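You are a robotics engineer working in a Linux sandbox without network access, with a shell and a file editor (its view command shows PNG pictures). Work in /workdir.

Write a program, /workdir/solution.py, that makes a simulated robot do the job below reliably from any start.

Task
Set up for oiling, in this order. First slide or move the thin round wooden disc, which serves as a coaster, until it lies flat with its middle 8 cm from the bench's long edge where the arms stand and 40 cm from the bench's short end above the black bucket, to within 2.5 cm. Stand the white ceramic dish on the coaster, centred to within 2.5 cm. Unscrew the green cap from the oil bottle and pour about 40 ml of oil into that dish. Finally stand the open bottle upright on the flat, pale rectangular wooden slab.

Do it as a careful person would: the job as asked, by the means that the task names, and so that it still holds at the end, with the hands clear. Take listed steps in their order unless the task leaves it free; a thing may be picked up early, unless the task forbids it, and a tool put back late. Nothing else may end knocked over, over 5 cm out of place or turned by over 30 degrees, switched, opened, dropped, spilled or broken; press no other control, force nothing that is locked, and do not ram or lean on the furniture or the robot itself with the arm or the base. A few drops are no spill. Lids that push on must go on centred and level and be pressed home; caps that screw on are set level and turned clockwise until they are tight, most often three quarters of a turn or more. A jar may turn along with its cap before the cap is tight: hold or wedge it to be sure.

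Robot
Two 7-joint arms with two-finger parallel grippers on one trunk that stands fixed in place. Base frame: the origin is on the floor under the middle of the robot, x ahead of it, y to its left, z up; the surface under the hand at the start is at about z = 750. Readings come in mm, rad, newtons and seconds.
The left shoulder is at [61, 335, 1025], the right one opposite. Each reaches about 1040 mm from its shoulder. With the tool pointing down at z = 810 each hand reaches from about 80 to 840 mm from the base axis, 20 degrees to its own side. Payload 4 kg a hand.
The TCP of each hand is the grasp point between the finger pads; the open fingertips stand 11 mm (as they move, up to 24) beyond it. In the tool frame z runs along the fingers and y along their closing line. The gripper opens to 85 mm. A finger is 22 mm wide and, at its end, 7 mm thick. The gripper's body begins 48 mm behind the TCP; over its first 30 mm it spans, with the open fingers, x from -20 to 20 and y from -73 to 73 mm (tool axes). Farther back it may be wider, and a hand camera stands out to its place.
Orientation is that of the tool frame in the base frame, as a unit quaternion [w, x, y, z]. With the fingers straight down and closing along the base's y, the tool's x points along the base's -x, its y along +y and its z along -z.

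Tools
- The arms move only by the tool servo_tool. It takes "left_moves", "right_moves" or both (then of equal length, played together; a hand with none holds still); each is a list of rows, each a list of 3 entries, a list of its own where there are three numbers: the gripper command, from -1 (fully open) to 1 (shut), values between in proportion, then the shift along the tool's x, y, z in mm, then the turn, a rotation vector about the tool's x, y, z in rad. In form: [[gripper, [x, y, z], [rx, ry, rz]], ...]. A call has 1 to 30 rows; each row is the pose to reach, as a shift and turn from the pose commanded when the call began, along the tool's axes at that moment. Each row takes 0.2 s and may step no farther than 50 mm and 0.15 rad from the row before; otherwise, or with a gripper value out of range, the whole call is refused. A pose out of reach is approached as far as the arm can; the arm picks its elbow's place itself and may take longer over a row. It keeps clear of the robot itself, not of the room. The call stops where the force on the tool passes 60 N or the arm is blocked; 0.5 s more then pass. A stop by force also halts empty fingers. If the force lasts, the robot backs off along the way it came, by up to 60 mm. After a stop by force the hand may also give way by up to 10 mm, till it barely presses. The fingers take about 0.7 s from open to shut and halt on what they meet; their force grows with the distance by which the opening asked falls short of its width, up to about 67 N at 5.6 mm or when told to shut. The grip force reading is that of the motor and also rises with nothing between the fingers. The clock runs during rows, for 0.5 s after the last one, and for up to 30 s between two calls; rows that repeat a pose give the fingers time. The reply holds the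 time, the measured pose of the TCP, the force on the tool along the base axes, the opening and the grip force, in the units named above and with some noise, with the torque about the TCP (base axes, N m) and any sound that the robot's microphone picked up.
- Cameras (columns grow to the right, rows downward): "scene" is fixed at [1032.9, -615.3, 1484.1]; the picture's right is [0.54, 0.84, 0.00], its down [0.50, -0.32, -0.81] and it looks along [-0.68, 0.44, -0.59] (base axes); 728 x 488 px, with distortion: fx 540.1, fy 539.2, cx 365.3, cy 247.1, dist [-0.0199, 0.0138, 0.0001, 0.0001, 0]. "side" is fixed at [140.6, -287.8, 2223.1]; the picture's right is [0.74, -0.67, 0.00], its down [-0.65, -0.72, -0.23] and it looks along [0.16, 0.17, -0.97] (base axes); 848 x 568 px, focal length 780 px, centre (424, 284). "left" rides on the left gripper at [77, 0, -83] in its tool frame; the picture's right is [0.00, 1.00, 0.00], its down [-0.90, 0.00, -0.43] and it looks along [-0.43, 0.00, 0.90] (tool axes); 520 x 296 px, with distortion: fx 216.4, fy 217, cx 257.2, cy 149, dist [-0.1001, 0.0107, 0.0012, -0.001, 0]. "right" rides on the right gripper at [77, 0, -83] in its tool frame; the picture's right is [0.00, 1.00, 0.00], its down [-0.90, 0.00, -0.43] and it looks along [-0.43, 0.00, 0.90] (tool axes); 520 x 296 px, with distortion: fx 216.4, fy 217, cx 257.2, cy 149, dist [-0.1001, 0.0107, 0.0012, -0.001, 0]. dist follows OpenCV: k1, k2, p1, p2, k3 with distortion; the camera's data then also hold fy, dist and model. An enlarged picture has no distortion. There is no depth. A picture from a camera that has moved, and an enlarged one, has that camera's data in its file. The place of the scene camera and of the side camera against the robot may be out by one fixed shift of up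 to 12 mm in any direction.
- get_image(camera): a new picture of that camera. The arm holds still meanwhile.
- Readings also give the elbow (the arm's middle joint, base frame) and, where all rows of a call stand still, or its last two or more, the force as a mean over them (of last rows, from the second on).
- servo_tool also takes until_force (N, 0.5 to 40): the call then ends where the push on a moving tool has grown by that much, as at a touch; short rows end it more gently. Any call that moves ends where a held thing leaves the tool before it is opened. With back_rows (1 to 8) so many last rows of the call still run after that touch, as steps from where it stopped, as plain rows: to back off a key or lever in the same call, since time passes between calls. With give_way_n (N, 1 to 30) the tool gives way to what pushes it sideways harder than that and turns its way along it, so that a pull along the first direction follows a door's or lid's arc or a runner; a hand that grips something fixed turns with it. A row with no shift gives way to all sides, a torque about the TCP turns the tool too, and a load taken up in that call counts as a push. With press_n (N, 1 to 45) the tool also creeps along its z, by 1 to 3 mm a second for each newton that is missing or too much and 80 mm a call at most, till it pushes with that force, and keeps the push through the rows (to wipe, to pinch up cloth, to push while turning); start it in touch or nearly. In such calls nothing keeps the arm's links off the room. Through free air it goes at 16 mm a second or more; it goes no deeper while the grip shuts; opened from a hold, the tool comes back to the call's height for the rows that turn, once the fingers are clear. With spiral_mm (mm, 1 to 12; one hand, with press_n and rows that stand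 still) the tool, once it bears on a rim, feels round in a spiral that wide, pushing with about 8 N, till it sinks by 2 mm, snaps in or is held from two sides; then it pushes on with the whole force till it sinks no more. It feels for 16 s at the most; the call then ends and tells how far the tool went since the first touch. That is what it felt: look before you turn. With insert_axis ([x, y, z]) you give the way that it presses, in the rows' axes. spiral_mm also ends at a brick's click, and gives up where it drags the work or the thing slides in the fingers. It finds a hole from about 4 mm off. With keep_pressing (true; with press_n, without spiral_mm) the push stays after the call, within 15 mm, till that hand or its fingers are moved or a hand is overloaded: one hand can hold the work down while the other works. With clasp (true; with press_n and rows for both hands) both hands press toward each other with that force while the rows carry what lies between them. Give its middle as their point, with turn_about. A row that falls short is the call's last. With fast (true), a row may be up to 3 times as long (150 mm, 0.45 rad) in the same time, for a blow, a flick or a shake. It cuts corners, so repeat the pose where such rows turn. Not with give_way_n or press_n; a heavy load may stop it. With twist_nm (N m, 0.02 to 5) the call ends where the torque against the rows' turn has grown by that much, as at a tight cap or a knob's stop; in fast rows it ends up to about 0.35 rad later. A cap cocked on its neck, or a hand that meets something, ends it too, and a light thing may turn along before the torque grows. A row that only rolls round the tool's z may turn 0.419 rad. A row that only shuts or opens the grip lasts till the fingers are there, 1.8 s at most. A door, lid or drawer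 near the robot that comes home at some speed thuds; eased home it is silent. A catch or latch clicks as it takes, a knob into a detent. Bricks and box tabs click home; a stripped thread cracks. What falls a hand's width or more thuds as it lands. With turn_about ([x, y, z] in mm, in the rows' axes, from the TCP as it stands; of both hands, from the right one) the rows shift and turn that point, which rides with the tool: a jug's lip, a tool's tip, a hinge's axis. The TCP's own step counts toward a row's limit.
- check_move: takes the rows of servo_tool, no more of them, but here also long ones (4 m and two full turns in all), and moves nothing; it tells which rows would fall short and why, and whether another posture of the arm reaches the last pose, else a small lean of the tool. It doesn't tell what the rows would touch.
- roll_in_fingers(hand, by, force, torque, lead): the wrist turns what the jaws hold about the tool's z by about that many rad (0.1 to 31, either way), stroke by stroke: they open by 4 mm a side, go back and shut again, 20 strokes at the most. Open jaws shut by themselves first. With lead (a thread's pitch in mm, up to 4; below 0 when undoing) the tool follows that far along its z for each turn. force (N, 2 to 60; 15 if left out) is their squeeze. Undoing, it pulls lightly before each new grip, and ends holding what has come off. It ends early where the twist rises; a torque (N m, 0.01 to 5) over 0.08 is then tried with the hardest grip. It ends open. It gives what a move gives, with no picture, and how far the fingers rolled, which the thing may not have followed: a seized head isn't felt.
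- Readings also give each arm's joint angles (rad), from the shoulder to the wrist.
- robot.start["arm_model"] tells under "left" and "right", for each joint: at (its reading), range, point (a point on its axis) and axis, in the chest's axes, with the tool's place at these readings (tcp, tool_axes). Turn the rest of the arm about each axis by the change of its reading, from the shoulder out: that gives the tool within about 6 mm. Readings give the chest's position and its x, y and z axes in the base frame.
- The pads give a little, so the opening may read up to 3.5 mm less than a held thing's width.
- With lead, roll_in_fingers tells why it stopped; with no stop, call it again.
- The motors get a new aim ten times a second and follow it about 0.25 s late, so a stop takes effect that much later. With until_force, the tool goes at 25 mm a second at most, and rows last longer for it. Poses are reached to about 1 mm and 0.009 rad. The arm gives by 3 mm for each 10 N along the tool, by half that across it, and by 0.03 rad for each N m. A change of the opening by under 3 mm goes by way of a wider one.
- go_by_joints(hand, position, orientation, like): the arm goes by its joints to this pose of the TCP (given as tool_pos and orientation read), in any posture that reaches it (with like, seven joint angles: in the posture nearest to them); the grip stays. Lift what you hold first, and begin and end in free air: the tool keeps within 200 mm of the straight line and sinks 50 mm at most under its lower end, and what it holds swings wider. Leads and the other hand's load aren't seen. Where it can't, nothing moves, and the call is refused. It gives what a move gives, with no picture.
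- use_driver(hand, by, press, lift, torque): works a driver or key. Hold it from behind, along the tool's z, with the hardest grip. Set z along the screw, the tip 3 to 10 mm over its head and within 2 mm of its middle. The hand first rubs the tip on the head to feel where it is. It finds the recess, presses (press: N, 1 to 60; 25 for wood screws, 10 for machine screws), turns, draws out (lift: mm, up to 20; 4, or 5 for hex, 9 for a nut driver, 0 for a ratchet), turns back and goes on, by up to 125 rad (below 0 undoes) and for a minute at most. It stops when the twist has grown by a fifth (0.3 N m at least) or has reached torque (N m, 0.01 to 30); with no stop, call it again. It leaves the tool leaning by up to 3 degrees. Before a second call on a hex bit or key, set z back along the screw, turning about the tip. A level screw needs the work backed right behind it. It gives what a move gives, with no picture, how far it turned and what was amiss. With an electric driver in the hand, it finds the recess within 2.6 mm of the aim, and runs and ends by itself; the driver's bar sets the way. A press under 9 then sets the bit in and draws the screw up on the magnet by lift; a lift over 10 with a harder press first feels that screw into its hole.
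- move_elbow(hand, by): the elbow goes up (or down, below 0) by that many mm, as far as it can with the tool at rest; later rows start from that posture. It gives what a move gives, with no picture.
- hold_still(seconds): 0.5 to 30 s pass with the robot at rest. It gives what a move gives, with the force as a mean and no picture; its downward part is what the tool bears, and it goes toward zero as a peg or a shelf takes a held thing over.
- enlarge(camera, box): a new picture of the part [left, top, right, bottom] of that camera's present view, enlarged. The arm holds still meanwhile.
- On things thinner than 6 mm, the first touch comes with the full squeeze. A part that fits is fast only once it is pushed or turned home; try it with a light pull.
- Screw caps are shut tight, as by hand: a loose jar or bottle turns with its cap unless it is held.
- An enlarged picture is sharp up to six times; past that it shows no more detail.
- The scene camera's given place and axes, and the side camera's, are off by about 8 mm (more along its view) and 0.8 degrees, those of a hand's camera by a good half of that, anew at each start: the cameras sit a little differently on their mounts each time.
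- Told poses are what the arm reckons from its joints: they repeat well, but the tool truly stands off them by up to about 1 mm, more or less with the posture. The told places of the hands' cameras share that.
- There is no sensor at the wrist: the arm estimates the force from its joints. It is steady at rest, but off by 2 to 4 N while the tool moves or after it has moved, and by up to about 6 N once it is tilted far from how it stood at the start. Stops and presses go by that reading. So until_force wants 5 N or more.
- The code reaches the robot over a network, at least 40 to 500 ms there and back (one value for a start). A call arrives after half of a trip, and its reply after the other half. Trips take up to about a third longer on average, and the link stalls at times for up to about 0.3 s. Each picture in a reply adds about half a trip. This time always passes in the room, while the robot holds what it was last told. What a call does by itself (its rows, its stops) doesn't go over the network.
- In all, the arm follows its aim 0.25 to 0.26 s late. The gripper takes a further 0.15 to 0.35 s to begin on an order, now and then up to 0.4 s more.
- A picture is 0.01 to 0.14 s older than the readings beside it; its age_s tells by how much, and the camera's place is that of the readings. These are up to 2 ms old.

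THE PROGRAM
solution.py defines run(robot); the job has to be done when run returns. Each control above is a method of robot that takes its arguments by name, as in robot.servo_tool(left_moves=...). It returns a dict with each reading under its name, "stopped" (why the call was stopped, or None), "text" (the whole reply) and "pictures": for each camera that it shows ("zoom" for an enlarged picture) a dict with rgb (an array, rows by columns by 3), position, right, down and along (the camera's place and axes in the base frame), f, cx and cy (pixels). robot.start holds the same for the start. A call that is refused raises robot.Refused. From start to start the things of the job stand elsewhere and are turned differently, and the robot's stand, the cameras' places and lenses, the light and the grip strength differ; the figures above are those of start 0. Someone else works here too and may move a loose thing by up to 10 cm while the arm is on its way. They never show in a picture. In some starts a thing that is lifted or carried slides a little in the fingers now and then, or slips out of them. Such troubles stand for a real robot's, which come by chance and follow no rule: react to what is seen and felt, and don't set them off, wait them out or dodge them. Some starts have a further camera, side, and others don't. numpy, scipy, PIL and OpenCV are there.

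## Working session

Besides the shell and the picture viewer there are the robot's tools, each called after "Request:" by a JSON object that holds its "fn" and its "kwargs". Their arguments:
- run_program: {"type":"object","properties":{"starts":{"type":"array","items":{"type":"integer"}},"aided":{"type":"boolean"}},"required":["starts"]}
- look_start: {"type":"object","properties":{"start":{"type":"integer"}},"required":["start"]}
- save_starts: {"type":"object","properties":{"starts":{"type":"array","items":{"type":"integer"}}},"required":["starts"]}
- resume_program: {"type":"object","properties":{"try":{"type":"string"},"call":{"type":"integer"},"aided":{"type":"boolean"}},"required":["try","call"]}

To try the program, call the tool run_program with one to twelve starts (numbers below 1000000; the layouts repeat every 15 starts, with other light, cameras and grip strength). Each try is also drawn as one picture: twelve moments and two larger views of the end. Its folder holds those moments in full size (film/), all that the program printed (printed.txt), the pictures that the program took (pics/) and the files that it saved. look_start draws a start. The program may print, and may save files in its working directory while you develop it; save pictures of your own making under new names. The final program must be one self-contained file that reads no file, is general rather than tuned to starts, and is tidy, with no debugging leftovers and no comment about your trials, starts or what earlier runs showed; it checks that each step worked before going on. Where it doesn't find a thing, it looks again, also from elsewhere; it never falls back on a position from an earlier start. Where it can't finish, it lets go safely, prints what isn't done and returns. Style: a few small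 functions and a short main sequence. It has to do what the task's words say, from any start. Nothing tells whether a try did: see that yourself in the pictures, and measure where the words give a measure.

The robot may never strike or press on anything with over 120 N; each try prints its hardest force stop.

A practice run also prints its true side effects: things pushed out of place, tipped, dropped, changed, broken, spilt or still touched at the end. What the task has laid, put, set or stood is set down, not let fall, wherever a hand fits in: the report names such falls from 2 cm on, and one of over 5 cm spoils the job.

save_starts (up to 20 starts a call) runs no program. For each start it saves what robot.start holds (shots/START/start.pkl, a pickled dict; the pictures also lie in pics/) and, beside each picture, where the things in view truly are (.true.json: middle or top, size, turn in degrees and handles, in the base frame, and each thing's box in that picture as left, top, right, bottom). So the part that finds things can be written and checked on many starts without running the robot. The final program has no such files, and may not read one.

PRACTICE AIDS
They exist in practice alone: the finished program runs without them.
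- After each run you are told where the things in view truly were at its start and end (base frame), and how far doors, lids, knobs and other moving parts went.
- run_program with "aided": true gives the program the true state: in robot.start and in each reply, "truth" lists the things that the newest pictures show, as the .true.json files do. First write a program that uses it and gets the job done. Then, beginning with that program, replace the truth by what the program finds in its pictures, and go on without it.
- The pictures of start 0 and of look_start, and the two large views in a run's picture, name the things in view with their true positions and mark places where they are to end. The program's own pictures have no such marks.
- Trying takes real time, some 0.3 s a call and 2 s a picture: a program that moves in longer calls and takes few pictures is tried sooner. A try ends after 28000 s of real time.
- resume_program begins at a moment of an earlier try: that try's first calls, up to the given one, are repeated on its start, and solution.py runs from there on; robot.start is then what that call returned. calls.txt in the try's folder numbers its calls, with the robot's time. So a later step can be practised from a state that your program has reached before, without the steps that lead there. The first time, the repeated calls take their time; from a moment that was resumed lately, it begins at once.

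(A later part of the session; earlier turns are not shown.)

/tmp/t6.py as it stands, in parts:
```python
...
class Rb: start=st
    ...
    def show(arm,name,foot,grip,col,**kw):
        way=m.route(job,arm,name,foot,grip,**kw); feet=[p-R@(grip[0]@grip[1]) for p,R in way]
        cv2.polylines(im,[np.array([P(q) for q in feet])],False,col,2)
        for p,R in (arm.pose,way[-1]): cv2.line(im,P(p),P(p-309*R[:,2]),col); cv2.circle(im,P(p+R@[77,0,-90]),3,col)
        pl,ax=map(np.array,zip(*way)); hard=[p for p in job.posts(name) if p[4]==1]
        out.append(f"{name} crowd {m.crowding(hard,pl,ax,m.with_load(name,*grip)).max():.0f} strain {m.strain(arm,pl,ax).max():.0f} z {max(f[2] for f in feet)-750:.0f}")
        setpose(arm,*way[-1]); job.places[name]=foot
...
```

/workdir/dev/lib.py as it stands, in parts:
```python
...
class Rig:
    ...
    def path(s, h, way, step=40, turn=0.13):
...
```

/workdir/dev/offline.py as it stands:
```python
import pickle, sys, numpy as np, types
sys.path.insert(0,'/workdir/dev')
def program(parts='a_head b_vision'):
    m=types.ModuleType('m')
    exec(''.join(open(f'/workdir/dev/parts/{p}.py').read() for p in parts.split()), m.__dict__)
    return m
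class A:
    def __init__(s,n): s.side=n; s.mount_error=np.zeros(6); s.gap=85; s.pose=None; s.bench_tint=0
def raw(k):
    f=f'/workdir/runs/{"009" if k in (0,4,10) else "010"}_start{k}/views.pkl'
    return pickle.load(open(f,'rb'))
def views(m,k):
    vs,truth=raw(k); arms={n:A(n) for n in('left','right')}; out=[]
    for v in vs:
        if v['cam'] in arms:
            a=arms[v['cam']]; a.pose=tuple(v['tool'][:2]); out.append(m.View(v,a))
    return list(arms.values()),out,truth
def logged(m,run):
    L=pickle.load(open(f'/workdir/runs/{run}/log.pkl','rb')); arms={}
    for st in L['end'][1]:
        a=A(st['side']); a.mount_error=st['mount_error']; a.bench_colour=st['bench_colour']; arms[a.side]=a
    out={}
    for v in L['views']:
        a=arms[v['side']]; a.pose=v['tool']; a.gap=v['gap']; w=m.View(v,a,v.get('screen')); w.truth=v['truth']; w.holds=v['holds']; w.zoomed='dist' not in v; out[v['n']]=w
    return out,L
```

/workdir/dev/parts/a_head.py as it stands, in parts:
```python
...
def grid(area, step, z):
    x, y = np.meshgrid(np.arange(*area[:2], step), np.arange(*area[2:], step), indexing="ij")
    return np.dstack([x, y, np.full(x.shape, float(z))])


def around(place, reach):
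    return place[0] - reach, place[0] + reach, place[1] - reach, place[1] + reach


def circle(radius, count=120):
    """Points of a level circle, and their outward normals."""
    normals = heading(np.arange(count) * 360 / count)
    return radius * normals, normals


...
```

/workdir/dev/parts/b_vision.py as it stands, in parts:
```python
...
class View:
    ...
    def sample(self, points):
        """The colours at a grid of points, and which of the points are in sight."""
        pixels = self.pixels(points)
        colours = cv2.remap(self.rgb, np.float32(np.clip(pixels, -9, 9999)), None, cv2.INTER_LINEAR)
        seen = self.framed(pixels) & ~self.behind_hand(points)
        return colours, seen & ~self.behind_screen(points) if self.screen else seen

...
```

```bash
cd /workdir; cat > dev/show.sh <<'EOF'
#!/bin/bash
# show.sh run from-regex to-regex
sed -n "/$2/,/$3/p" /workdir/runs/$1/log.txt | grep -v "joints\| route " | sed 's/   # \([0-9]*\) find_\(outline \)\?/\1:/; s/      truth//; s/\.0\([],]\)/\1/g; s/\. / /g; s/\.\]/]/g; s/oil //; s/  */ /g; s/servo_tool STOP stopped in row [0-9]* ([a-z]* hand): the force.*go[t]* /touch /' | cut -c1-230 | paste -sd'|' | sed 's/|== /\n== /g' | fold -w 250
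EOF
chmod +x dev/show.sh; dev/show.sh 018_start15 "== stand the bottle" "Not done"; echo; dev/show.sh 018_start17 "== stand the bottle" "== survey"; echo;  grep -B12 -A3 "^Trouble" runs/018_start18/log.txt | cut -c1-260; echo; dev/show.sh 018_start26 "== slide" "== pour" | head -20; grep "^==" runs/018_start26/log.txt
```

```text
== stand the bottle on the slab # 157 t 256.7|159:slab 0.66 [ 606.5 -265.7 750 ] 90| check slab 1.4 err [-0.5 -0.7]| # 159 best_grip bottle [ 606.5 -265.7 775 ] az -70 z -0.14 cam -70|161:neck 0.1 -0.5 False| bottle [479, -82, 878] -> [603, -256, 864
] tilt 5|163:neck 1.1 -21.5 True|Trouble: the bottle has slid in the fingers
== let go # 163 t 264.9|167:neck 0.9 -21.0 True| # 167 best_grip bottle [ 606 -143.7 750 ] az -70 z -0.14 cam -70| bottle [603, -256, 864] -> [603, -256, 874] tilt 5| bottle [603, -256, 874] -> [603, -134, 875] tilt 5| bottle [603, -134, 875] -> [602
, -132, 831] tilt 7| # 170 left touch [ 605.6 -142.4 841.6] gap 53.1| bottle [602, -132, 831] -> [605, -141, 829] tilt 0
== survey # 175 t 288.5|194:dish 0.63 [342.8 -75 780 ] 0| check dish 0.8 err [ 0.8 -2 ]|194:slab 0.60 [ 606.4 -264.2 750 ] 90| search slab 1.0 err [-0.6 0.8]|194:bottle 0.24 [389.9 336.2 750 ]|194:bottle 0.05 [ 588.9 -163.9 775 ]| search bottle 0.0 e
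rr [ 1 -2.7]|214:dish 0.58 [342.4 -72.5 780 ] 0| check dish 2.6 err [0.4 0.5]|214:slab 0.58 [ 606.2 -264.1 750 ] 90| search slab 1.0 err [-0.8 0.9]|214:bottle 0.21 [541.1 302.1 750 ]|214:bottle 0.00 [ 506.2 -364.1 775 ]| search bottle 0.0 err [ 1 -2.
7]|234:dish 0.58 [343.4 -74.9 780 ] 0| check dish 2.6 err [ 1.4 -1.9]|234:slab 0.60 [ 606.4 -264.6 750 ] 90| search slab 1.0 err [-0.6 0.4]|234:bottle 0.23 [479.9 105 750 ]|234:bottle 0.04 [ 585.3 -175.5 775 ]| search bottle 0.0 err [ 1 -2.7]|Not fou
nd: bottle|Not done: stand the bottle on the slab

== stand the bottle on the slab # 156 t 268.0|158:slab 0.66 [ 650.7 -149.2 750 ] 117| check slab 3.3 err [-1.3 -3.2]| # 158 best_grip bottle [ 650.7 -149.2 775 ] az -70 z -0.14 cam -70|160:neck 4.3 1.0 False| bottle [531, 11, 879] -> [651, -148, 875]
 tilt 0|162:neck 5.1 1.0 False| bottle [651, -148, 875] -> [652, -148, 854] tilt 0| # 163 left touch [ 651.4 -147.4 848.8] gap 54.9|164:slab 0.38 [ 654.4 -147.8 750 ] 114|164:slab 0.38 [ 654.4 -147.8 750 ] 114| check slab 3.9 err [ 2.4 -1.8]|167:neck
 inf inf None|Trouble: the bottle does not stand where it was put
== let go # 167 t 283.7
== survey # 173 t 296.5

   # 66 find_neck 1.3 -0.5 True
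   # 66 route [413 354 857] [421 321 856] [430 287 855] [438 254 853] [447 221 852] [455 187 851]
      truth oil bottle [409.0, 370.0, 861.0] -> [460.0, 169.0, 854.0] tilt 0
   # 68 find_neck 1.5 -0.5 True
      truth oil bottle [460.0, 170.0, 854.0] -> [460.0, 169.0, 829.0] tilt 0
   # 69 left servo_tool STOP stopped in row 11 (left hand): the force on the tool changed by as much as was asked; the commanded pose now lies on the row's line, as far along as the tool go [459.7 170.3 825.6] gap 54.8
   # 71 find_bottle 0.75 [457.9 167.1 750. ]
     check bottle 3.0 err [-2.1 -1.9]
   # 74 right roll_in_fingers STOP it has come off its thread and is still held [459.5 171.  928.4] gap 29.7
   # 76 find_neck 5.7 -1.0 False
   # 80 right servo_tool STOP stopped in row 9 (right hand): the force on the tool changed by as much as was asked; the commanded pose now lies on the row's line, as far along as the tool go [629.9  42.2 774.7] gap 29.7
   # 83 right servo_tool STOP right hand out of reach, approached as far as the arm can: row 6 (row 6: joint 4 at its end (1 is at the shoulder); short by 10.0 mm and 0.0 rad) [628.9  41.5 999.6] gap 45.2
Trouble: the right hand did not get to its place: it fell short
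== let go # 83 t 205.2
   # 85 right servo_tool STOP right hand out of reach, approached as far as the arm can: row 1 (row 1: joint 4 at its end (1 is at the shoulder); short by 5.0 mm and 0.0 rad) [ 627.9   40.6 1005.9] gap 45.2
   # 86 find_neck 3.8 -1.0 False

== slide the coaster into place # 20 t 45.1| # 20 best_grip coaster [ 469.4 -213.5 750 ] az 30 z -1.00 cam 30|22:coaster 0.69 [ 469.9 -213.8 750 ] 0| check coaster 0.7 err [-0.1 -0.8]|24:coaster 0.63 [ 470.1 -213.3 750 ] 0| check coaster 0.6 err [ 0.
1 -0.3]|26:coaster 0.43 [ 469.7 -213.4 750 ] 0|26:coaster 0.43 [ 469.7 -213.4 750 ] 0| check coaster 0.4 err [-0.3 -0.4]| # 27 right touch [ 471.1 -213.6 803.2] gap 29.6|28:coaster 0.39 [ 469.7 -213.7 750 ] 0|28:coaster 0.39 [ 469.7 -213.7 750 ] 0| c
heck coaster 0.3 err [-0.3 -0.7]| thin plinth [470, -213, 765] -> [444, -24, 765] tilt 0|31:coaster 0.69 [443.7 -25 750 ] 0| check coaster 2.7 err [-0.3 -1 ]
== stand the dish on the coaster # 32 t 80.4| # 32 best_grip dish [938.4 250.2 750 ] az -0 z -0.87 cam -90|34:dish 0.65 [937.5 250.8 750 ] 0| check dish 1.1 err [-3.5 -2.2]|36:dish 0.66 [937.1 250.3 750 ] 0| check dish 0.6 err [-3.9 -2.7]|38:dish 0.6
3 [937.3 251.1 750 ] 0| check dish 0.8 err [-3.7 -1.9]|40:dish 0.54 [936.8 249.9 750 ] 0| check dish 1.2 err [-4.2 -3.1]| dish [941, 253, 771] -> [941, 253, 778] tilt 12| dish [941, 253, 778] -> [941, 252, 824] tilt 12| # 42 best_grip dish [443.7 -25
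 795 ] az -10 z -0.94 cam -100| dish [941, 252, 824] -> [668, 70, 816] tilt 5| dish [668, 70, 816] -> [445, -25, 814] tilt 3|45:coaster 0.30 [435.2 -27.4 750 ] 0|45:coaster 0.30 [435.2 -27.4 750 ] 0| check coaster 8.8 err [-8.8 -3.4]| dish [445, -25,
 814] -> [445, -26, 802] tilt 3| # 46 left touch [397.8 -17.9 819.7] gap 6.0|47:coaster 0.27 [433.8 -27.2 750 ] 0|47:coaster 0.27 [433.8 -27.2 750 ] 0| check coaster 1.4 err [-10.2 -3.2]|51:dish 0.75 [443.3 -26.5 780 ] 0| check dish 1.6 err [-2.7 -1.
5]
== unscrew the cap # 52 t 118.8| # 53 best_grip bottle [434.1 314.2 750 ] az -70 z -0.14 cam -70|55:bottle 0.75 [434.8 313.2 750 ]| check bottle 1.2 err [ 0.8 -2.8]|57:bottle 0.81 [434.9 311.6 750 ]| check bottle 1.6 err [ 0.9 -4.4]|59:neck -0.7 2.5 
True|61:neck 0.3 1.0 True|63:neck -0.4 0.5 True| # 64 best_grip bottle [512.2 118 750 ] az -70 z -0.14 cam -70| bottle [433, 315, 829] -> [433, 316, 860] tilt 0|66:neck 1.0 0.0 True| bottle [433, 316, 860] -> [510, 122, 851] tilt 1|68:neck 0.3 -3.5 T
rue| bottle [510, 122, 851] -> [509, 126, 830] tilt 4| # 69 left touch [511.6 118.8 829.5] gap 53.6|71:bottle 0.75 [505.3 129 750 ]| check bottle 13.0 err [-3.7 3 ]| # 75 right roll_in_fingers STOP it has come off its thread and is still held [503.7 
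131.7 942.6] gap 29.2|77:neck 2.4 -7.5 False| # 81 right touch [574.8 20.9 787.2] gap 29.2
== pour the # 84 t 311.8
== survey # None t 0.0
== slide the coaster into place # 20 t 45.1
== stand the dish on the coaster # 32 t 80.4
== unscrew the cap # 52 t 118.8
== pour the oil # 84 t 311.8
== stand the bottle on the slab # 152 t 380.2
```

```bash
cd /workdir && for s in 15 16 17 18 20 21 22 23 24 25 26 28; do sed -n '/== stand the dish/,/== unscrew/p' runs/018_start$s/log.txt | grep "outline coaster\|check coaster" | awk '{printf "%s ", ($1=="check")? "=>"$3";" : $5}'; grep -h "check" runs/018_start$s/log.txt | awk '$3>9{printf " [%s %s]", $2, $3}'; grep find_neck runs/018_start$s/log.txt | awk '$5<-5{printf " n%s", $5}' | cut -c1-60; echo; done | grep .
```

```text
0.29 0.29 =>1.2; 0.25 0.25 =>inf;  [coaster inf] n-21.5 n-21.0
0.31 0.31 =>1.4; 0.27 0.27 =>11.8;  [coaster 11.8]
0.31 0.31 =>9.3; 0.28 0.28 =>1.1;  [coaster 9.3]
0.33 0.33 =>3.0; 0.28 0.28 =>0.8;  [slab 9.3]
0.30 0.30 =>11.1; 0.27 0.27 =>1.4;  [coaster 11.1]
0.35 0.35 =>8.7; 0.30 0.30 =>0.7;  [dish 53.9]
0.30 0.30 =>4.2; 0.26 0.26 =>inf;  [coaster inf]
0.28 0.28 =>10.8; 0.26 0.26 =>inf;  [coaster 10.6] [coaster 10.8] [coaster inf] [slab inf]
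0.30 0.30 =>1.9; 0.25 0.25 =>inf;  [coaster inf]
0.29 0.29 =>1.9; 0.26 0.26 =>inf;  [coaster inf]
0.30 0.30 =>8.8; 0.27 0.27 =>1.4;  [bottle 13.0] n-7.5 n-7.5 n-8.0 n-7.5 n-7.5 n-8.0 n-7.0 n-7.5 n-8.0 n-8.0
0.27 0.27 =>2.5; 0.22 0.22 =>inf;  [coaster inf]
```

```bash
cd /workdir && cat > /tmp/r5.py <<'EOF'
import sys; sys.path.insert(0,'/workdir/dev')
import offline, numpy as np, cv2
m=offline.program('a_head b_vision c_cap d_arm e_job')
row1,row2=[],[]
for s in (16,20,28):
    V,L=offline.logged(m,f'018_start{s}')
    v=[v for v in V.values() if v.screen][0]
    t=np.array(v.truth['thin plinth']['centre']); cells=m.grid(m.around(t,100),200/296,780)
    c,seen=v.sample(cells); c=c*(0.55+0.45*seen[...,None]); c=np.uint8(c).copy(); cv2.circle(c,(148,148),int(55*1.48),(0,0,255),1)
    row1.append(np.uint8(v.rgb)[:,60:460]); row2.append(np.pad(c[:296,:296],((0,0),(52,52),(0,0))))
row3=[]
for s,n in ((15,163),(17,167),(26,77)):
    V,L=offline.logged(m,f'018_start{s}'); row3.append(np.uint8(V[n].rgb)[:,60:460])
cv2.imwrite('my/hover.png',np.vstack([np.hstack(row1),np.hstack(row2),np.hstack(row3)])[...,::-1])
EOF
python /tmp/r5.py
```

```text
(no output)
```

View /workdir/my/hover.png

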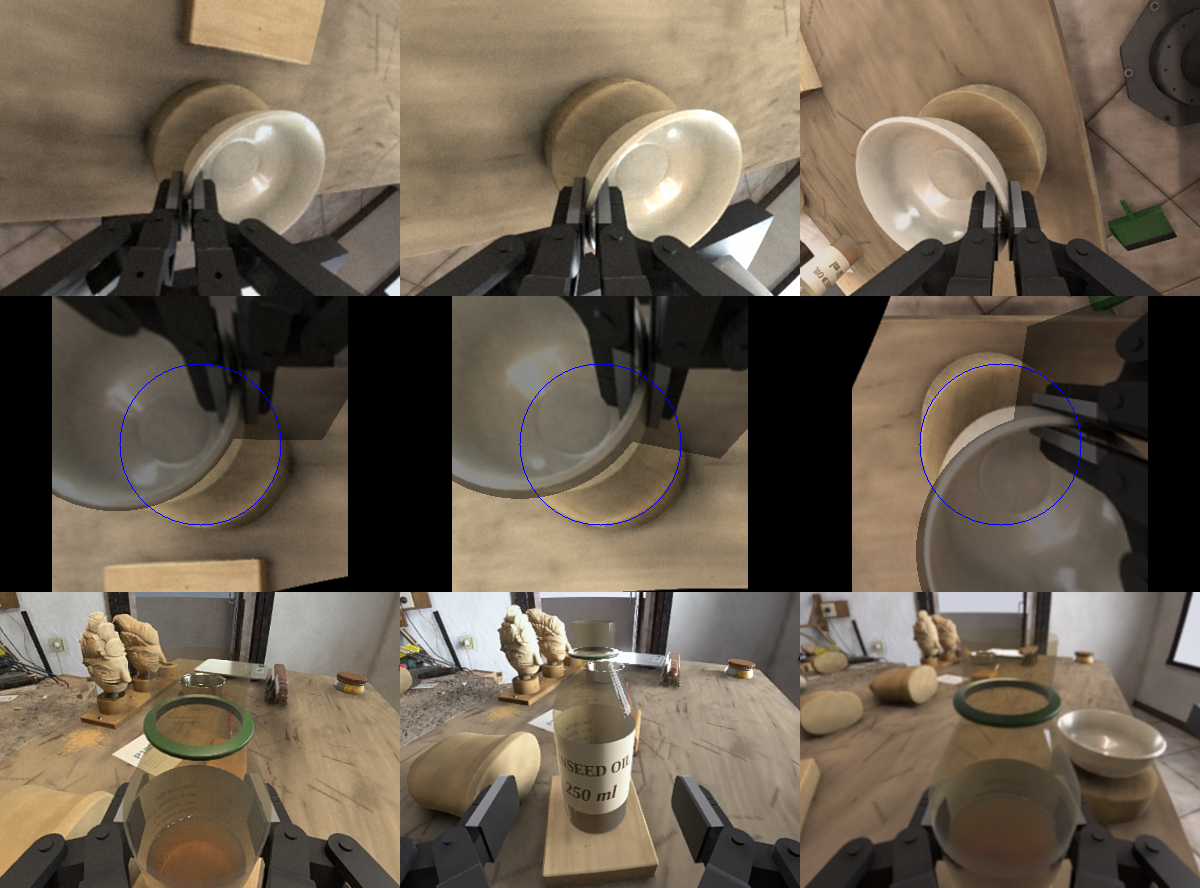

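```bash
cd /workdir && ls dev dev/parts && cat dev/build.sh && wc -l dev/parts/* && cat dev/parts/a_head.py dev/parts/b_vision.py
```

```text
dev:
__pycache__
build.sh
ed.py
lib.py
mont.py
offline.py
parts
show.sh
spill.py
tail.py
vis.py

dev/parts:
a_head.py
b_vision.py
c_cap.py
d_arm.py
e_job.py
#!/bin/bash
cd /workdir; cat dev/parts/*.py > solution.py
for t in "$@"; do cat dev/$t.py >> solution.py; done
python -m py_compile solution.py && wc -l solution.py
   90 dev/parts/a_head.py
  179 dev/parts/b_vision.py
   98 dev/parts/c_cap.py
  196 dev/parts/d_arm.py
  462 dev/parts/e_job.py
 1025 total
"""Set up for oiling: coaster to its place, dish on it, cap off, 40 ml of oil in, bottle on the slab.

Things are found with the hand cameras by their known outlines. Lengths are in mm, angles in degrees,
places in the base frame. The place of a thing is the middle of its foot.
"""
from collections import namedtuple
from contextlib import suppress
from itertools import combinations, product

import cv2
import numpy as np
from scipy import ndimage
from scipy.optimize import least_squares
from scipy.spatial.transform import Rotation

BENCH = 750.0
WORK_AREA = (160, 1060, -800, 480)
COASTER_FROM_CORNER = np.array([80.0, -400.0, 0.0])
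DOSE_ML, AFTERFLOW_ML = 40.0, 7.5  # so much more comes after the gauge says stop

RADIUS = {"coaster": 55.0, "dish": 50.0, "bottle": 28.0, "cap": 15.5, "slab": 71.0}
HEIGHT = {"coaster": 30.0, "dish": 41.0, "bottle": 161.0, "cap": 16.0, "slab": 25.0}
BASES = {"dish": ("coaster", 70), "bottle": ("slab", 50)}  # what a thing may stand on, and how far off its middle
HELD_GAP = {"dish": (3, 14), "bottle": (48, 60), "cap": (24, 34)}
SLAB_CORNERS = np.array([[55, 45], [-55, 45], [-55, -45], [55, -45], [55, 45]])
UP = np.array([0.0, 0.0, 1.0])

CLEAR = 1010.0  # an empty hand at this height passes over everything
SIDE_PITCH, GRIP_HEIGHT = 8, 75  # the bottle is taken from the side, with the fingers sloping down


class Trouble(Exception):
    """A step did not go as it should."""


# ---------------------------------------------------------------- geometry

def heading(azimuth):
    a = np.radians(azimuth)
    return np.stack([np.cos(a), np.sin(a), np.zeros_like(a)], -1)


def turn(axis, angle):
    return Rotation.from_rotvec(np.multiply.outer(np.radians(angle), axis)).as_matrix()


def tool_axes(azimuth, pitch=90):
    """Fingers towards the azimuth and pitched below level, the camera on top (or ahead, if straight down)."""
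    level = np.array([[0, 0, 1], [0, -1, 0], [1, 0, 0]])
    return turn(UP, azimuth) @ turn([0, 1, 0], pitch) @ level


def bearing(vector):
    return np.degrees(np.arctan2(vector[1], vector[0]))


def apart(a, b):
    return np.linalg.norm((a - b)[..., :2], axis=-1)


def beyond(value, low, high):
    return np.maximum(0, np.maximum(low - value, value - high))


def grid(area, step, z):
    x, y = np.meshgrid(np.arange(*area[:2], step), np.arange(*area[2:], step), indexing="ij")
    return np.dstack([x, y, np.full(x.shape, float(z))])


def around(place, reach):
    return place[0] - reach, place[0] + reach, place[1] - reach, place[1] + reach


def circle(radius, count=120):
    """Points of a level circle, and their outward normals."""
    normals = heading(np.arange(count) * 360 / count)
    return radius * normals, normals


def polyline(corners):
    """Points along straight edges that run anticlockwise, and their outward normals."""
    corners = np.column_stack([corners, np.zeros(len(corners))])
    points, normals = [], []
    for a, b in zip(corners[:-1], corners[1:]):
        length = np.linalg.norm(b - a)
        for s in np.arange(4, length - 3, 2):
            points.append(a + (b - a) * s / length)
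            normals.append(np.cross(b - a, UP) / length)
    return np.array(points), np.array(normals)


# ---------------------------------------------------------------- cameras

class View:
    """A picture from a hand's camera, mapped onto the room."""

    def __init__(self, picture, arm, screen=None):
        self.arm, self.tool, self.gap, self.screen = arm, arm.pose, arm.gap, screen
        self.rgb = np.float32(picture["rgb"])
        self.told = np.array(picture["position"]), np.column_stack([picture[k] for k in ("right", "down", "along")])
        self.lens = np.array([[picture["f"], 0, picture["cx"]],
                              [0, picture.get("fy", picture["f"]), picture["cy"]], [0, 0, 1]])
        self.dist = np.float64(picture.get("dist", np.zeros(5)))

    @property
    def pose(self):
        """The camera's place and axes, corrected for how it sits on its mount."""
        (place, axes), error = self.told, self.arm.mount_error
        return place + axes @ error[:3], axes @ Rotation.from_rotvec(error[3:] / 500).as_matrix()

    def pixels(self, points):
        place, axes = self.pose
        local = (points - place) @ axes
        x, y = np.moveaxis(local[..., :2] / np.maximum(local[..., 2:], 1), -1, 0)
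        r = np.minimum(x * x + y * y, 4)
        k1, k2, p1, p2, k3 = self.dist
        bent = [x * k + 2 * p1 * x * y + p2 * (r + 2 * x * x), y * k + p1 * (r + 2 * y * y) + 2 * p2 * x * y]
        return np.stack(bent, -1) * np.diag(self.lens)[:2] + self.lens[:2, 2]

    def rays(self, pixels):
        """The directions of pixels in the camera's own axes."""
        flat = np.float64(pixels).reshape(-1, 1, 2)
        xy = cv2.undistortPointsIter(flat, self.lens, self.dist, None, None, (3, 30, 1e-9))[:, 0]
        return np.column_stack([xy, np.ones(len(xy))])

    def meet(self, rays, z):
        place, axes = self.pose
        ways = rays @ axes.T
        return place + ways * (z - place[2]) / ways[:, 2:]

    def framed(self, pixels):
        return np.all((pixels > 1) & (pixels < np.array(self.rgb.shape[1::-1]) - 2), -1)

    def behind_hand(self, points):
        tcp, axes = self.tool
        eye, ways = (self.pose[0] - tcp) @ axes, (points - self.pose[0]) @ axes
        share = (eye[0] - 16) / np.maximum(-ways[..., 0], 1e-6)
        y, z = np.abs(eye[1] + share * ways[..., 1]), eye[2] + share * ways[..., 2]
        fingers = (z < 27 - 0.15 * self.gap) & (y > self.gap / 2 - 12)
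        return (share < 1) & (y < 43 + self.gap / 2) & ((z < -42) | fingers)

    def behind_screen(self, points):
        """Which points are hidden by the screen: a level disc, given by its middle and radius."""
        (middle, radius), eye = self.screen, self.pose[0]
        return apart(eye + (points - eye) * (middle[2] - eye[2]) / (points[..., 2:] - eye[2]), middle) < radius

    def sample(self, points):
        """The colours at a grid of points, and which of the points are in sight."""
        pixels = self.pixels(points)
        colours = cv2.remap(self.rgb, np.float32(np.clip(pixels, -9, 9999)), None, cv2.INTER_LINEAR)
        seen = self.framed(pixels) & ~self.behind_hand(points)
        return colours, seen & ~self.behind_screen(points) if self.screen else seen

    def against_bench(self, colours):
        """Colours as log ratios to the bench's, which takes out the camera's own cast."""
        return np.log((colours + 8) / (self.arm.bench_colour + 8))


def grain(view, points):
    """The fine light and dark pattern at a grid of points, and where it is in sight."""
    colours, seen = view.sample(points)
    light = np.log(colours.mean(2) + 10)
    fine = cv2.GaussianBlur(light, (0, 0), 0.8) - cv2.GaussianBlur(light, (0, 0), 4)
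    return np.tanh(fine / 0.05), ndimage.binary_erosion(seen, iterations=4)


def summit(scores):
    """The cell of a map's highest score, to a fraction of a cell."""
    cell = np.array(np.unravel_index(scores.argmax(), scores.shape))
    near = np.pad(scores, 1, mode="edge")[cell[0]:cell[0] + 3, cell[1]:cell[1] + 3]
    return cell + [0.5 * (a - c) / (a - 2 * b + c - 1e-9) for a, b, c in (near[:, 1], near[1])]


def match_grain(first, second, reach, half=14):
    """Pairs of cells that show the same spot of the bench in two grain maps."""
    (a, seen_a), (b, seen_b), wide = first, second, half + reach
    shared = ndimage.minimum_filter(seen_a & seen_b, 2 * half + 1, mode="constant")
    spots = cv2.goodFeaturesToTrack(a, 120, 0.01, 14, mask=np.uint8(shared), blockSize=15)
    b, pairs = np.pad(b, wide), []
    for j, i in [] if spots is None else spots[:, 0].astype(int):
        patch = a[i - half:i + half + 1, j - half:j + half + 1]
        likeness = cv2.matchTemplate(b[i:i + 2 * wide + 1, j:j + 2 * wide + 1], patch, cv2.TM_CCOEFF_NORMED)
        shift = summit(likeness) - reach
        if likeness.max() > 0.6 and np.abs(shift).max() < reach - 0.6:
            pairs.append([[i, j], [i, j] + shift])
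    return np.reshape(pairs, (-1, 2, 2))


def calibrate(arms, views):
    """Find how the cameras sit on their mounts, so that all views agree about the grain of the bench."""
    cells = grid(WORK_AREA, 2, BENCH)

    def misfit(errors):
        for arm, error in zip(arms, errors.reshape(-1, 6)):
            arm.mount_error = error
        return np.vstack([(a.meet(ra, BENCH) - b.meet(rb, BENCH))[:, :2] for a, ra, b, rb in matches])

    errors = np.concatenate([arm.mount_error for arm in arms])
    for reach, scales in ((18, (12, 6, 3)), (6, (3, 1.5)), (3, (1, 0.7))):
        grains, matches = [grain(view, cells) for view in views], []
        for i, j in zip(*np.triu_indices(len(views), 1)):
            spots = cells[0, 0] + 2 * match_grain(grains[i], grains[j], reach) @ np.eye(2, 3)
            if len(spots):
                a, b = views[i], views[j]
                matches.append((a, a.rays(a.pixels(spots[:, 0])), b, b.rays(b.pixels(spots[:, 1]))))
        if not matches:
            raise Trouble("the cameras do not show the bench")
        for scale in np.repeat(scales, 2):
            trust = 1 / (1 + np.sum(misfit(errors) ** 2, 1, keepdims=True) / scale ** 2)
            errors = least_squares(lambda e: np.append(misfit(e) * trust, e / 4), errors, max_nfev=3).x
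        misfit(errors)
    for arm in arms:
        samples = [view.sample(cells[120:240, 150:500]) for view in views if view.arm is arm]
        arm.bench_colour = np.median(np.concatenate([colours[seen] for colours, seen in samples]), 0)


# ---------------------------------------------------------------- finding things

OUTLINES = {  # outline, its turns, its height over the thing's foot, the thing's warmth against the bench's
    "corner": (polyline([(690, -300), (690, 0), (0, 0), (0, -900)]), [0], 0, (-0.2, 0.2)),
    "coaster": (circle(54.5), [0], HEIGHT["coaster"], (-0.08, 0.25)),
    "dish": (circle(49.3), [0], HEIGHT["dish"], (-0.6, -0.1)),
    "slab": (polyline(SLAB_CORNERS), range(0, 180, 3), HEIGHT["slab"], (-0.03, 0.3)),
}


def edge_maps(views, cells):
    """For each cell, over the views that see it: edge direction (as a doubled angle), warmth, and if seen."""
    edges, tints, count = 0, 0, 0
    for view in views:
        colours, seen = view.sample(cells)
        seen = ndimage.binary_erosion(seen, iterations=2, border_value=1)
        logs = cv2.GaussianBlur(np.log(colours + 25), (0, 0), 0.7)
        channels = np.dstack([logs.mean(2), 2 * (logs[..., 0] - logs[..., 2])])
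        dx, dy = np.gradient(channels, cells[1, 0, 0] - cells[0, 0, 0], axis=(0, 1))
        strength = np.sqrt((dx ** 2 + dy ** 2).sum(2)) + 1e-9
        edges = edges + seen * ((dx + 1j * dy) ** 2).sum(2) / strength / (strength + 0.03)
        tints = tints + seen * (view.against_bench(colours) @ [1, 0, -1])
        count = count + seen
    return edges / np.maximum(count, 1), tints / np.maximum(count, 1), count > 0


def mean_along(field, offsets, weights=1):
    """The weighted mean of a map over a set of offsets (in cells), for every placing of the set."""
    base = np.floor(offsets[:, :2]).astype(int)
    part, half = offsets[:, :2] - base, np.abs(base).max() + 2
    kernel = np.zeros((2 * half + 1, 2 * half + 1), np.float32)
    for corner in np.ndindex(2, 2):
        np.add.at(kernel, tuple((base + corner + half).T), weights * np.where(corner, part, 1 - part).prod(1))
    return cv2.filter2D(np.float32(field), -1, kernel / len(base), borderType=cv2.BORDER_CONSTANT)


def find_outline(views, name, area, foot=BENCH, step=2.0):
    """The score, place and turn of the best fit of a thing's outline that has its middle in the area."""
    (points, normals), turns, height, tint_range = OUTLINES[name]
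    cells = grid(area + 40 * step * np.array([-1, 1, -1, 1]), step, foot + height)
    edges, tints, seen = edge_maps(views, cells)
    miscoloured = seen * np.minimum(beyond(tints, *tint_range) / 0.1, 1)
    fits = []
    for angle in turns:
        rim, out = points @ turn(UP, angle).T / step, normals @ turn(UP, angle).T
        wanted = (out[:, 0] + 1j * out[:, 1]) ** 2
        scores = mean_along(edges.real, rim, wanted.real) + mean_along(edges.imag, rim, wanted.imag)
        scores -= 0.4 * mean_along(miscoloured, rim - out * 7 / step)
        scores = (scores / np.maximum(mean_along(seen, rim), 0.7))[40:-40, 40:-40]
        fits.append((scores.max(), np.append(cells[40, 40, :2] + step * summit(scores), foot), angle))
    return max(fits, key=lambda fit: fit[0])
```

```bash
cd /workdir && cat dev/parts/c_cap.py dev/parts/d_arm.py
```

```text
def greenness(view, colours):
    tint = view.against_bench(colours)
    return np.clip(np.minimum(tint @ [-1, 1, 0] - 0.1, tint @ [-1, 2, -1] - 0.08) / 0.1, 0, 1)


def green_lines(view, colours):
    """Where thin lines are greener than what lies beside them."""
    tint = np.float32(view.against_bench(colours) @ [-1, 1, 0])
    return np.clip((cv2.morphologyEx(tint, cv2.MORPH_TOPHAT, np.ones((7, 7))) - 0.03) / 0.08, 0, 1)


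def find_bottle(views, area, foot, capped, step=1.5):
    """The score and the place of the bottle that best fits a green cap, or else the green ring under it."""
    cells, green, count = grid(area, step, foot + (150 if capped else 139)), 0, 0
    for view in views:
        colours, seen = view.sample(cells)
        green, count = green + seen * (greenness if capped else green_lines)(view, colours), count + seen
    green = green / np.maximum(count, min(len(views), 2.5))
    inner, ring, outer, far = (mean_along(green, circle(radius / step)[0]) for radius in (7, 14, 21, 36))
    scores = cv2.GaussianBlur(green, (0, 0), 10 / step) - 2 * far if capped else ring - inner - outer
    return scores.max(), np.append(cells[0, 0, :2] + step * summit(scores), foot)


def find_neck(view, back=0):
    """Seen from the side grip, or this far back from it: the green ring's offset across and up, and if it is capped."""
    tcp, axes = view.tool
    ahead, _, upright = tool_axes(0, SIDE_PITCH) @ axes.T
    across, up = np.moveaxis(grid((-28, 28, 100, 175), 0.5, 0)[..., :2], -1, 0)
    front = tcp + (back + 2) * axes[:, 2] - GRIP_HEIGHT * upright - RADIUS["cap"] * ahead
    colours, seen = view.sample(front + across[..., None] * axes[:, 1] + up[..., None] * upright)
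    green = seen & (greenness(view, cv2.GaussianBlur(colours, (0, 0), 1)) > 0.5)
    patches = ndimage.label(ndimage.binary_closing(ndimage.binary_opening(green), np.ones((9, 17))))[0]
    areas = np.bincount(patches.ravel(), minlength=2)[1:] / 4
    if areas.max() < 10:
        return np.inf, np.inf, None
    neck = patches == 1 + areas.argmax()
    return across[neck].mean(), up[neck].min() - 139, bool(areas.max() > 200)


def find_clutter(views, step=2.5):
    """Upright cylinders (x, y, radius, top) over whatever stands clearly above the bench."""
    heights, agreement = np.arange(0, 90, 8), []
    for height in heights:
        cells, patterns = grid(WORK_AREA, step, BENCH + height), []
        for view in views:
            fine, seen = grain(view, cells)
            patterns.append((fine / np.sqrt(cv2.blur(fine ** 2, (9, 9)) + 0.02) * seen, seen))
        total, count = 0, 1
        for (a, seen_a), (b, seen_b) in combinations(patterns, 2):
            total, count = total + np.maximum(cv2.blur(a * b, (9, 9)), 0) ** 2, count + (seen_a & seen_b)
        agreement.append(cv2.blur(total / count, (5, 5)))
    raised = np.max(agreement, 0) > 1.2 * (agreement[0] + 0.05)
    relief = cv2.medianBlur(np.uint8(heights[np.argmax(agreement, 0)] * raised), 11)
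    depth, posts = step * ndimage.distance_transform_edt(ndimage.binary_fill_holes(relief > 10)), []
    while depth.max() > 10:
        cell = np.unravel_index(depth.argmax(), depth.shape)
        inside = apart(cells, cells[cell]) < depth[cell] + 5
        posts.append((*cells[cell][:2], depth[cell] + 5, BENCH + 4 + np.percentile(relief[inside], 85)))
        depth[inside] = 0
    return np.reshape(posts, (-1, 4))


# The dish's inside, from its middle to its rim: radius, height over its foot, and the oil up to there in ml.
BOWL = np.array([[0, 8.5, 0], [19.4, 8.5, 1], [29.0, 13.4, 10], [34.7, 16.85, 22.5], [38.3, 19.3, 33.5],
                 [40.2, 23.0, 52], [41.3, 26.7, 71], [43.0, 35.0, 117]])


def far_side(view, dish, radius, height):
    """The colours on the dish's far side, in rings of these radii and heights."""
    sector = heading(bearing(dish - view.pose[0]) + np.arange(-50, 51))
    return view.sample(dish + radius[:, None, None] * sector + height[:, None, None] * UP)[0]


def steepest_rise(colours):
    """The ring, to a fraction, at which the colours turn to white most sharply."""
    rise = np.gradient(cv2.GaussianBlur(colours @ [1, 1, 2], (0, 0), 2), axis=0)
    return np.median(rise.argmax(0))


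def centre_dish(view, dish):
    """The dish's place, moved along the line of sight so that its far rim agrees with this very view."""
    radius = np.arange(55, 45, -0.1)
    rim = 55 - 0.1 * steepest_rise(far_side(view, dish, radius, np.full(len(radius), 40)))
    return dish + (rim - RADIUS["dish"]) / 0.9 * heading(bearing(dish - view.pose[0]))


def oil_in_dish(view, dish):
    """The ml of oil in the dish, from how far its edge has climbed the far wall."""
    along = np.append(0, np.cumsum(np.linalg.norm(np.diff(BOWL[:, :2], axis=0), axis=1)))
    radius, height, volume = (np.interp(np.arange(0, along[-1], 0.2), along, column) for column in BOWL.T)
    colours = far_side(view, dish, radius, height)
    yellow = np.median(view.against_bench(colours) @ [0, 1, -1], 1)
    oily = np.sum(yellow > np.median(yellow[-25:]) + 0.2)
    if oily < 25:
        return 0.0
    return volume[oily - 25 + int(steepest_rise(colours[oily - 25:oily + 45]))]


# ---------------------------------------------------------------- arms

class Arm:
    """One arm with its gripper and camera. A pose is the TCP's place and the tool's axes."""

    def __init__(self, robot, readings, side):
        self.robot, self.readings, self.side = robot, readings, side
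        self.shoulder = np.add(readings["chest position"], readings["arm_model"][side]["point"][1])
        self.home = np.array([400, np.sign(self.shoulder[1]) * 380, 1130]), tool_axes(0)
        self.mount_error, self.bench_colour = np.zeros(6), None
        self.grip, self.holds, self.slide, self.sideways = -1.0, None, 0.0, False

    @property
    def pose(self):
        w, x, y, z = self.readings[self.side + "_orientation"]
        return np.array(self.readings[self.side + "_tool_pos"], float), Rotation.from_quat([x, y, z, w]).as_matrix()

    @property
    def gap(self):
        return self.readings[self.side + "_finger_gap"]

    def call(self, control, **arguments):
        reply = getattr(self.robot, control)(**arguments)
        self.readings.update(reply)
        return reply

    def look(self, screen=None):
        return View(self.call("get_image", camera=self.side)["pictures"][self.side], self, screen)

    def zoom(self, box):
        return View(self.call("enlarge", camera=self.side, box=box)["pictures"]["zoom"], self)

    def set_gap(self, gap):
        self.grip = 1 - 2 * gap / 85
        self.call("servo_tool", **{self.side + "_moves": [[self.grip, [0, 0, 0], [0, 0, 0]]]})

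    def follow(self, poses, pace, **options):
        """Go straight from pose to pose, at most pace mm a row. Returns why the arm stopped early, if it did."""
        stations = []
        for (p0, r0), (p1, r1) in zip([self.pose, *poses], poses):
            spin = Rotation.from_matrix(r1 @ r0.T)
            count = int(max(np.linalg.norm(p1 - p0), 300 * spin.magnitude()) / pace) + 1
            stations += [(p0 + (p1 - p0) * share, Rotation.from_rotvec(spin.as_rotvec() * share).as_matrix() @ r0)
                         for share in np.arange(1, count + 1) / count]
        for first in range(0, len(stations), 22):
            tcp, axes = self.pose
            rows = [[self.grip, ((p - tcp) @ axes).tolist(), Rotation.from_matrix(axes.T @ r).as_rotvec().tolist()]
                    for p, r in stations[first:first + 22]]
            stopped = self.call("servo_tool", **{self.side + "_moves": rows}, **options)["stopped"]
            (tcp, axes), (place, wanted) = self.pose, stations[first + len(rows) - 1]
            if stopped or np.linalg.norm(tcp - place) > 10 or np.abs(axes - wanted).max() > 0.05:
                return stopped or "it fell short"
        return None

    def move(self, *poses, pace=35, **options):
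        stopped = self.follow(poses, pace, **options)
        if stopped:
            raise Trouble(f"the {self.side} hand did not get to its place: {stopped}")

    def shift(self, by, **options):
        tcp, axes = self.pose
        self.move((tcp + by, axes), **options)

    def lower(self, depth):
        """Go gently down, no farther than depth. Returns whether something was met."""
        tcp, axes = self.pose
        return "force" in (self.follow([(tcp - depth * UP, axes)], 3, until_force=7) or "")

    def unwind(self):
        """Roll the hand to the middle of its wrist's range."""
        tcp, axes = self.pose
        roll = -np.sign(self.shoulder[1]) * np.degrees(self.readings[self.side + "_joint angles"][6])
        self.move(*[(tcp, axes @ turn(UP, share * roll)) for share in (0.5, 1)], pace=100)

    def travel(self, place, axes):
        """Take the empty hand to a pose, over the top of everything, turning it the way the wrist can."""
        tcp, now = self.pose
        start, end = (np.append(p[:2], max(p[2], CLEAR)) for p in (tcp, place))
        poses = [(start, now), (end, axes), (place, axes)]
        if not self.sideways and now[:2, 0] @ axes[:2, 0] < 0.1:
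            poses.insert(1, ((start + end) / 2, tool_axes(bearing((start + end) / 2 - self.shoulder))))
        self.move(*poses)

    def park(self):
        self.travel(*(SIDE_HOME if self.sideways else self.home))

    def set_posture(self, sideways):
        """Go by the joints, high in free air, to the arm's usual posture or to that for the side grip."""
        if self.pose[0][2] < CLEAR:
            self.shift((CLEAR - self.pose[0][2]) * UP)
        (place, axes), joints = (SIDE_HOME, SIDE_JOINTS) if sideways else (self.home, DOWN_JOINTS)
        turned = np.roll(Rotation.from_matrix(axes).as_quat(), 1).tolist()
        if self.call("go_by_joints", hand=self.side, position=place.tolist(), orientation=turned, like=joints)["stopped"]:
            raise Trouble(f"the {self.side} arm could not change its posture")
        self.sideways = sideways


SIDE_HOME = np.array([520.0, 300.0, 1110.0]), tool_axes(-65, SIDE_PITCH)
SIDE_JOINTS = [-0.65, 0.5, 0.0, 1.9, 1.8, -1.6, -0.65]
DOWN_JOINTS = [-0.15, 0.1, 0.0, 1.5, 0.0, 1.55, 0.15]


# ---------------------------------------------------------------- planning

UPPER_ARM, FOREARM, HAND_LENGTH = 421.0, 314.0, 309.0
HAND = np.array(  # balls (x, y, z, radius) in the tool's frame that fill the hand and its camera
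    [[0, y, z, 12] for y in (-28, 28) for z in (3, -25)] + [[0, y, -63, 22] for y in (-52, 0, 52)]
    + [[0, 0, z, 46] for z in (-110, -160, -210, -260, -310)]
    + [[77, y, -95, 20] for y in (-30, 0, 30)] + [[-45, 0, -122, 22]], float)


def strain(arm, places, axes):
    """A cost for poses near the ends of the arm's reach and of its wrist's range."""
    pointing, reach = axes[..., 2], places - HAND_LENGTH * axes[..., 2] - arm.shoulder
    length = np.linalg.norm(reach, axis=-1)
    outward = reach * [1, 1, 0] / np.linalg.norm(reach[..., :2], axis=-1, keepdims=True)
    at_wrist = np.arccos(np.clip((FOREARM ** 2 + length ** 2 - UPPER_ARM ** 2) / (2 * FOREARM * length), -1, 1))
    slope = (np.arcsin(reach[..., 2] / length) - at_wrist)[..., None]
    bend = np.degrees(np.arccos(np.sum((np.cos(slope) * outward + np.sin(slope) * UP) * pointing, -1)))
    roll = -pointing[..., 2] * np.sum(axes[..., 0] * outward, -1)
    return beyond(length, 340, 680) ** 2 + 10 * beyond(bend, 25, 100) ** 2 + (200 * beyond(roll, -0.55, 1)) ** 2


def crowding(posts, places, axes, balls):
    """A cost for poses that bring any of the balls near a post (x, y, radius, top, weight)."""
    centres = places[..., None, :] + np.swapaxes(axes @ balls[:, :3].T, -1, -2)
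    cost = np.zeros(centres.shape[:-2])
    for x, y, radius, top, weight in posts:
        beside = np.hypot(centres[..., 0] - x, centres[..., 1] - y) - radius - balls[:, 3]
        above = centres[..., 2] - top - balls[:, 3]
        cost += weight * np.clip(np.minimum(30 - beside, 30 - 3 * above), 0, None).max(-1) ** 3 / 10
    return cost


def with_load(name, offset, axes):
    """The balls of a hand that has this thing, with the TCP at this offset from the thing's foot."""
    ring = circle(RADIUS[name] - 8, 12)[0]
    levels = np.linspace(8, HEIGHT[name] - 8, 2 + int(HEIGHT[name] // 80))
    centres = (np.vstack([ring + z * UP for z in levels]) - offset) @ axes
    return np.vstack([HAND, np.column_stack([centres, np.full(len(centres), 8)])])


def route(job, arm, name, foot, grip, freedom=(1, 1, 0.3, 0.3)):
    """Poses that take a thing's foot to a place, on a curve that bends (in x, y, z and turn) round the rest."""
    (tcp, now), (offset, axes) = arm.pose, grip
    span = np.linalg.norm(foot + offset - tcp)
    share = np.linspace(0, 1, 3 + int(span / 20))[1:, None]
    line = tcp + share * (foot + offset - tcp)
    turning = Rotation.from_rotvec(share * Rotation.from_matrix(axes @ now.T).as_rotvec()).as_matrix() @ now
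    waves = np.sin(np.pi * share * [1, 2, 3]) / [1, 2, 3]
    posts, balls, random = job.posts(name), with_load(name, offset, axes), np.random.default_rng(0)
    best, spread = np.zeros((3, 4)), np.multiply(freedom, span / 3)
    for _ in range(8):
        trials = best + spread * random.normal(size=(120, 3, 4)) * np.linspace(0, 1, 120)[:, None, None]
        bends = waves @ trials
        bends[..., 2] = np.abs(bends[..., 2])
        places = line + bends[..., :3]
        axes_on_way = turn(UP, bends[..., 3].ravel()).reshape(*bends.shape[:2], 3, 3) @ turning
        feet = places - axes_on_way @ (offset @ axes)
        steps = np.linalg.norm(np.diff(places, axis=1, prepend=np.tile(tcp, (120, 1, 1))), axis=-1)
        costs = (crowding(posts, places, axes_on_way, balls) + strain(arm, places, axes_on_way) / 4
                 + job.off_bench(feet, RADIUS[name] + 15) ** 2 / 10 + 3 * bends[..., 2] + np.abs(bends[..., 3]) / 4)
        costs = ((costs + 20) * np.hypot(steps, steps ** 2 / 40)).sum(1)
        pick = costs.argmin()
        best, spread = trials[pick], 0.7 * spread
    return list(zip(places[pick], axes_on_way[pick]))


def grips(name, like=None):
    """The ways to take hold of a thing: the TCP's offset from its foot, the tool's axes, and a cost."""
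    if name == "coaster":
        for azimuth, pitch in product(range(-90, 121, 30), (90, 72)):
            axes = tool_axes(azimuth, pitch)
            yield HEIGHT[name] * UP - 23 * axes[:, 2], axes, 20 * (90 - pitch) + abs(azimuth - 20) / 10
    if name == "dish":
        leans, rolls = ((20, 25, 30), (-90, 90)) if like is None else ((20,), (90 * np.sign(like[2, 1]),))
        for azimuth, lean, roll in product(range(-120, 91, 10), leans, rolls):
            axes = tool_axes(azimuth, 90 - lean) @ turn(UP, -roll)
            yield HEIGHT[name] * UP - 47 * heading(azimuth) + 3 * axes[:, 2], axes, 40 * (lean - 20) + abs(azimuth + 25)
    if name == "bottle":
        for azimuth in range(-130, 21, 5):
            axes = tool_axes(azimuth, SIDE_PITCH)
            yield GRIP_HEIGHT * UP - 2 * axes[:, 2], axes, abs(azimuth + 70) / 2


def best_grip(job, arm, name, feet, back_off, foot_costs=0):
    """Of all grips and these places for a thing, the pair that leaves the hand the most room and reach."""
    feet, posts, choices = np.reshape(feet, (-1, 3)), job.posts(name), []
    for offset, axes, cost in grips(name, arm.pose[1] if arm.holds else None):
        places = (feet + offset)[:, None] - np.multiply.outer([0, back_off / 2, back_off], axes[:, 2])
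        costs = crowding(posts, places, axes, with_load(name, offset, axes) if arm.holds else HAND).max(1)
        costs += strain(arm, places[:, 0], axes) + foot_costs + cost
        choices.append((costs.min(), feet[costs.argmin()], (offset, axes)))
    return min(choices, key=lambda choice: choice[0])[1:]
```

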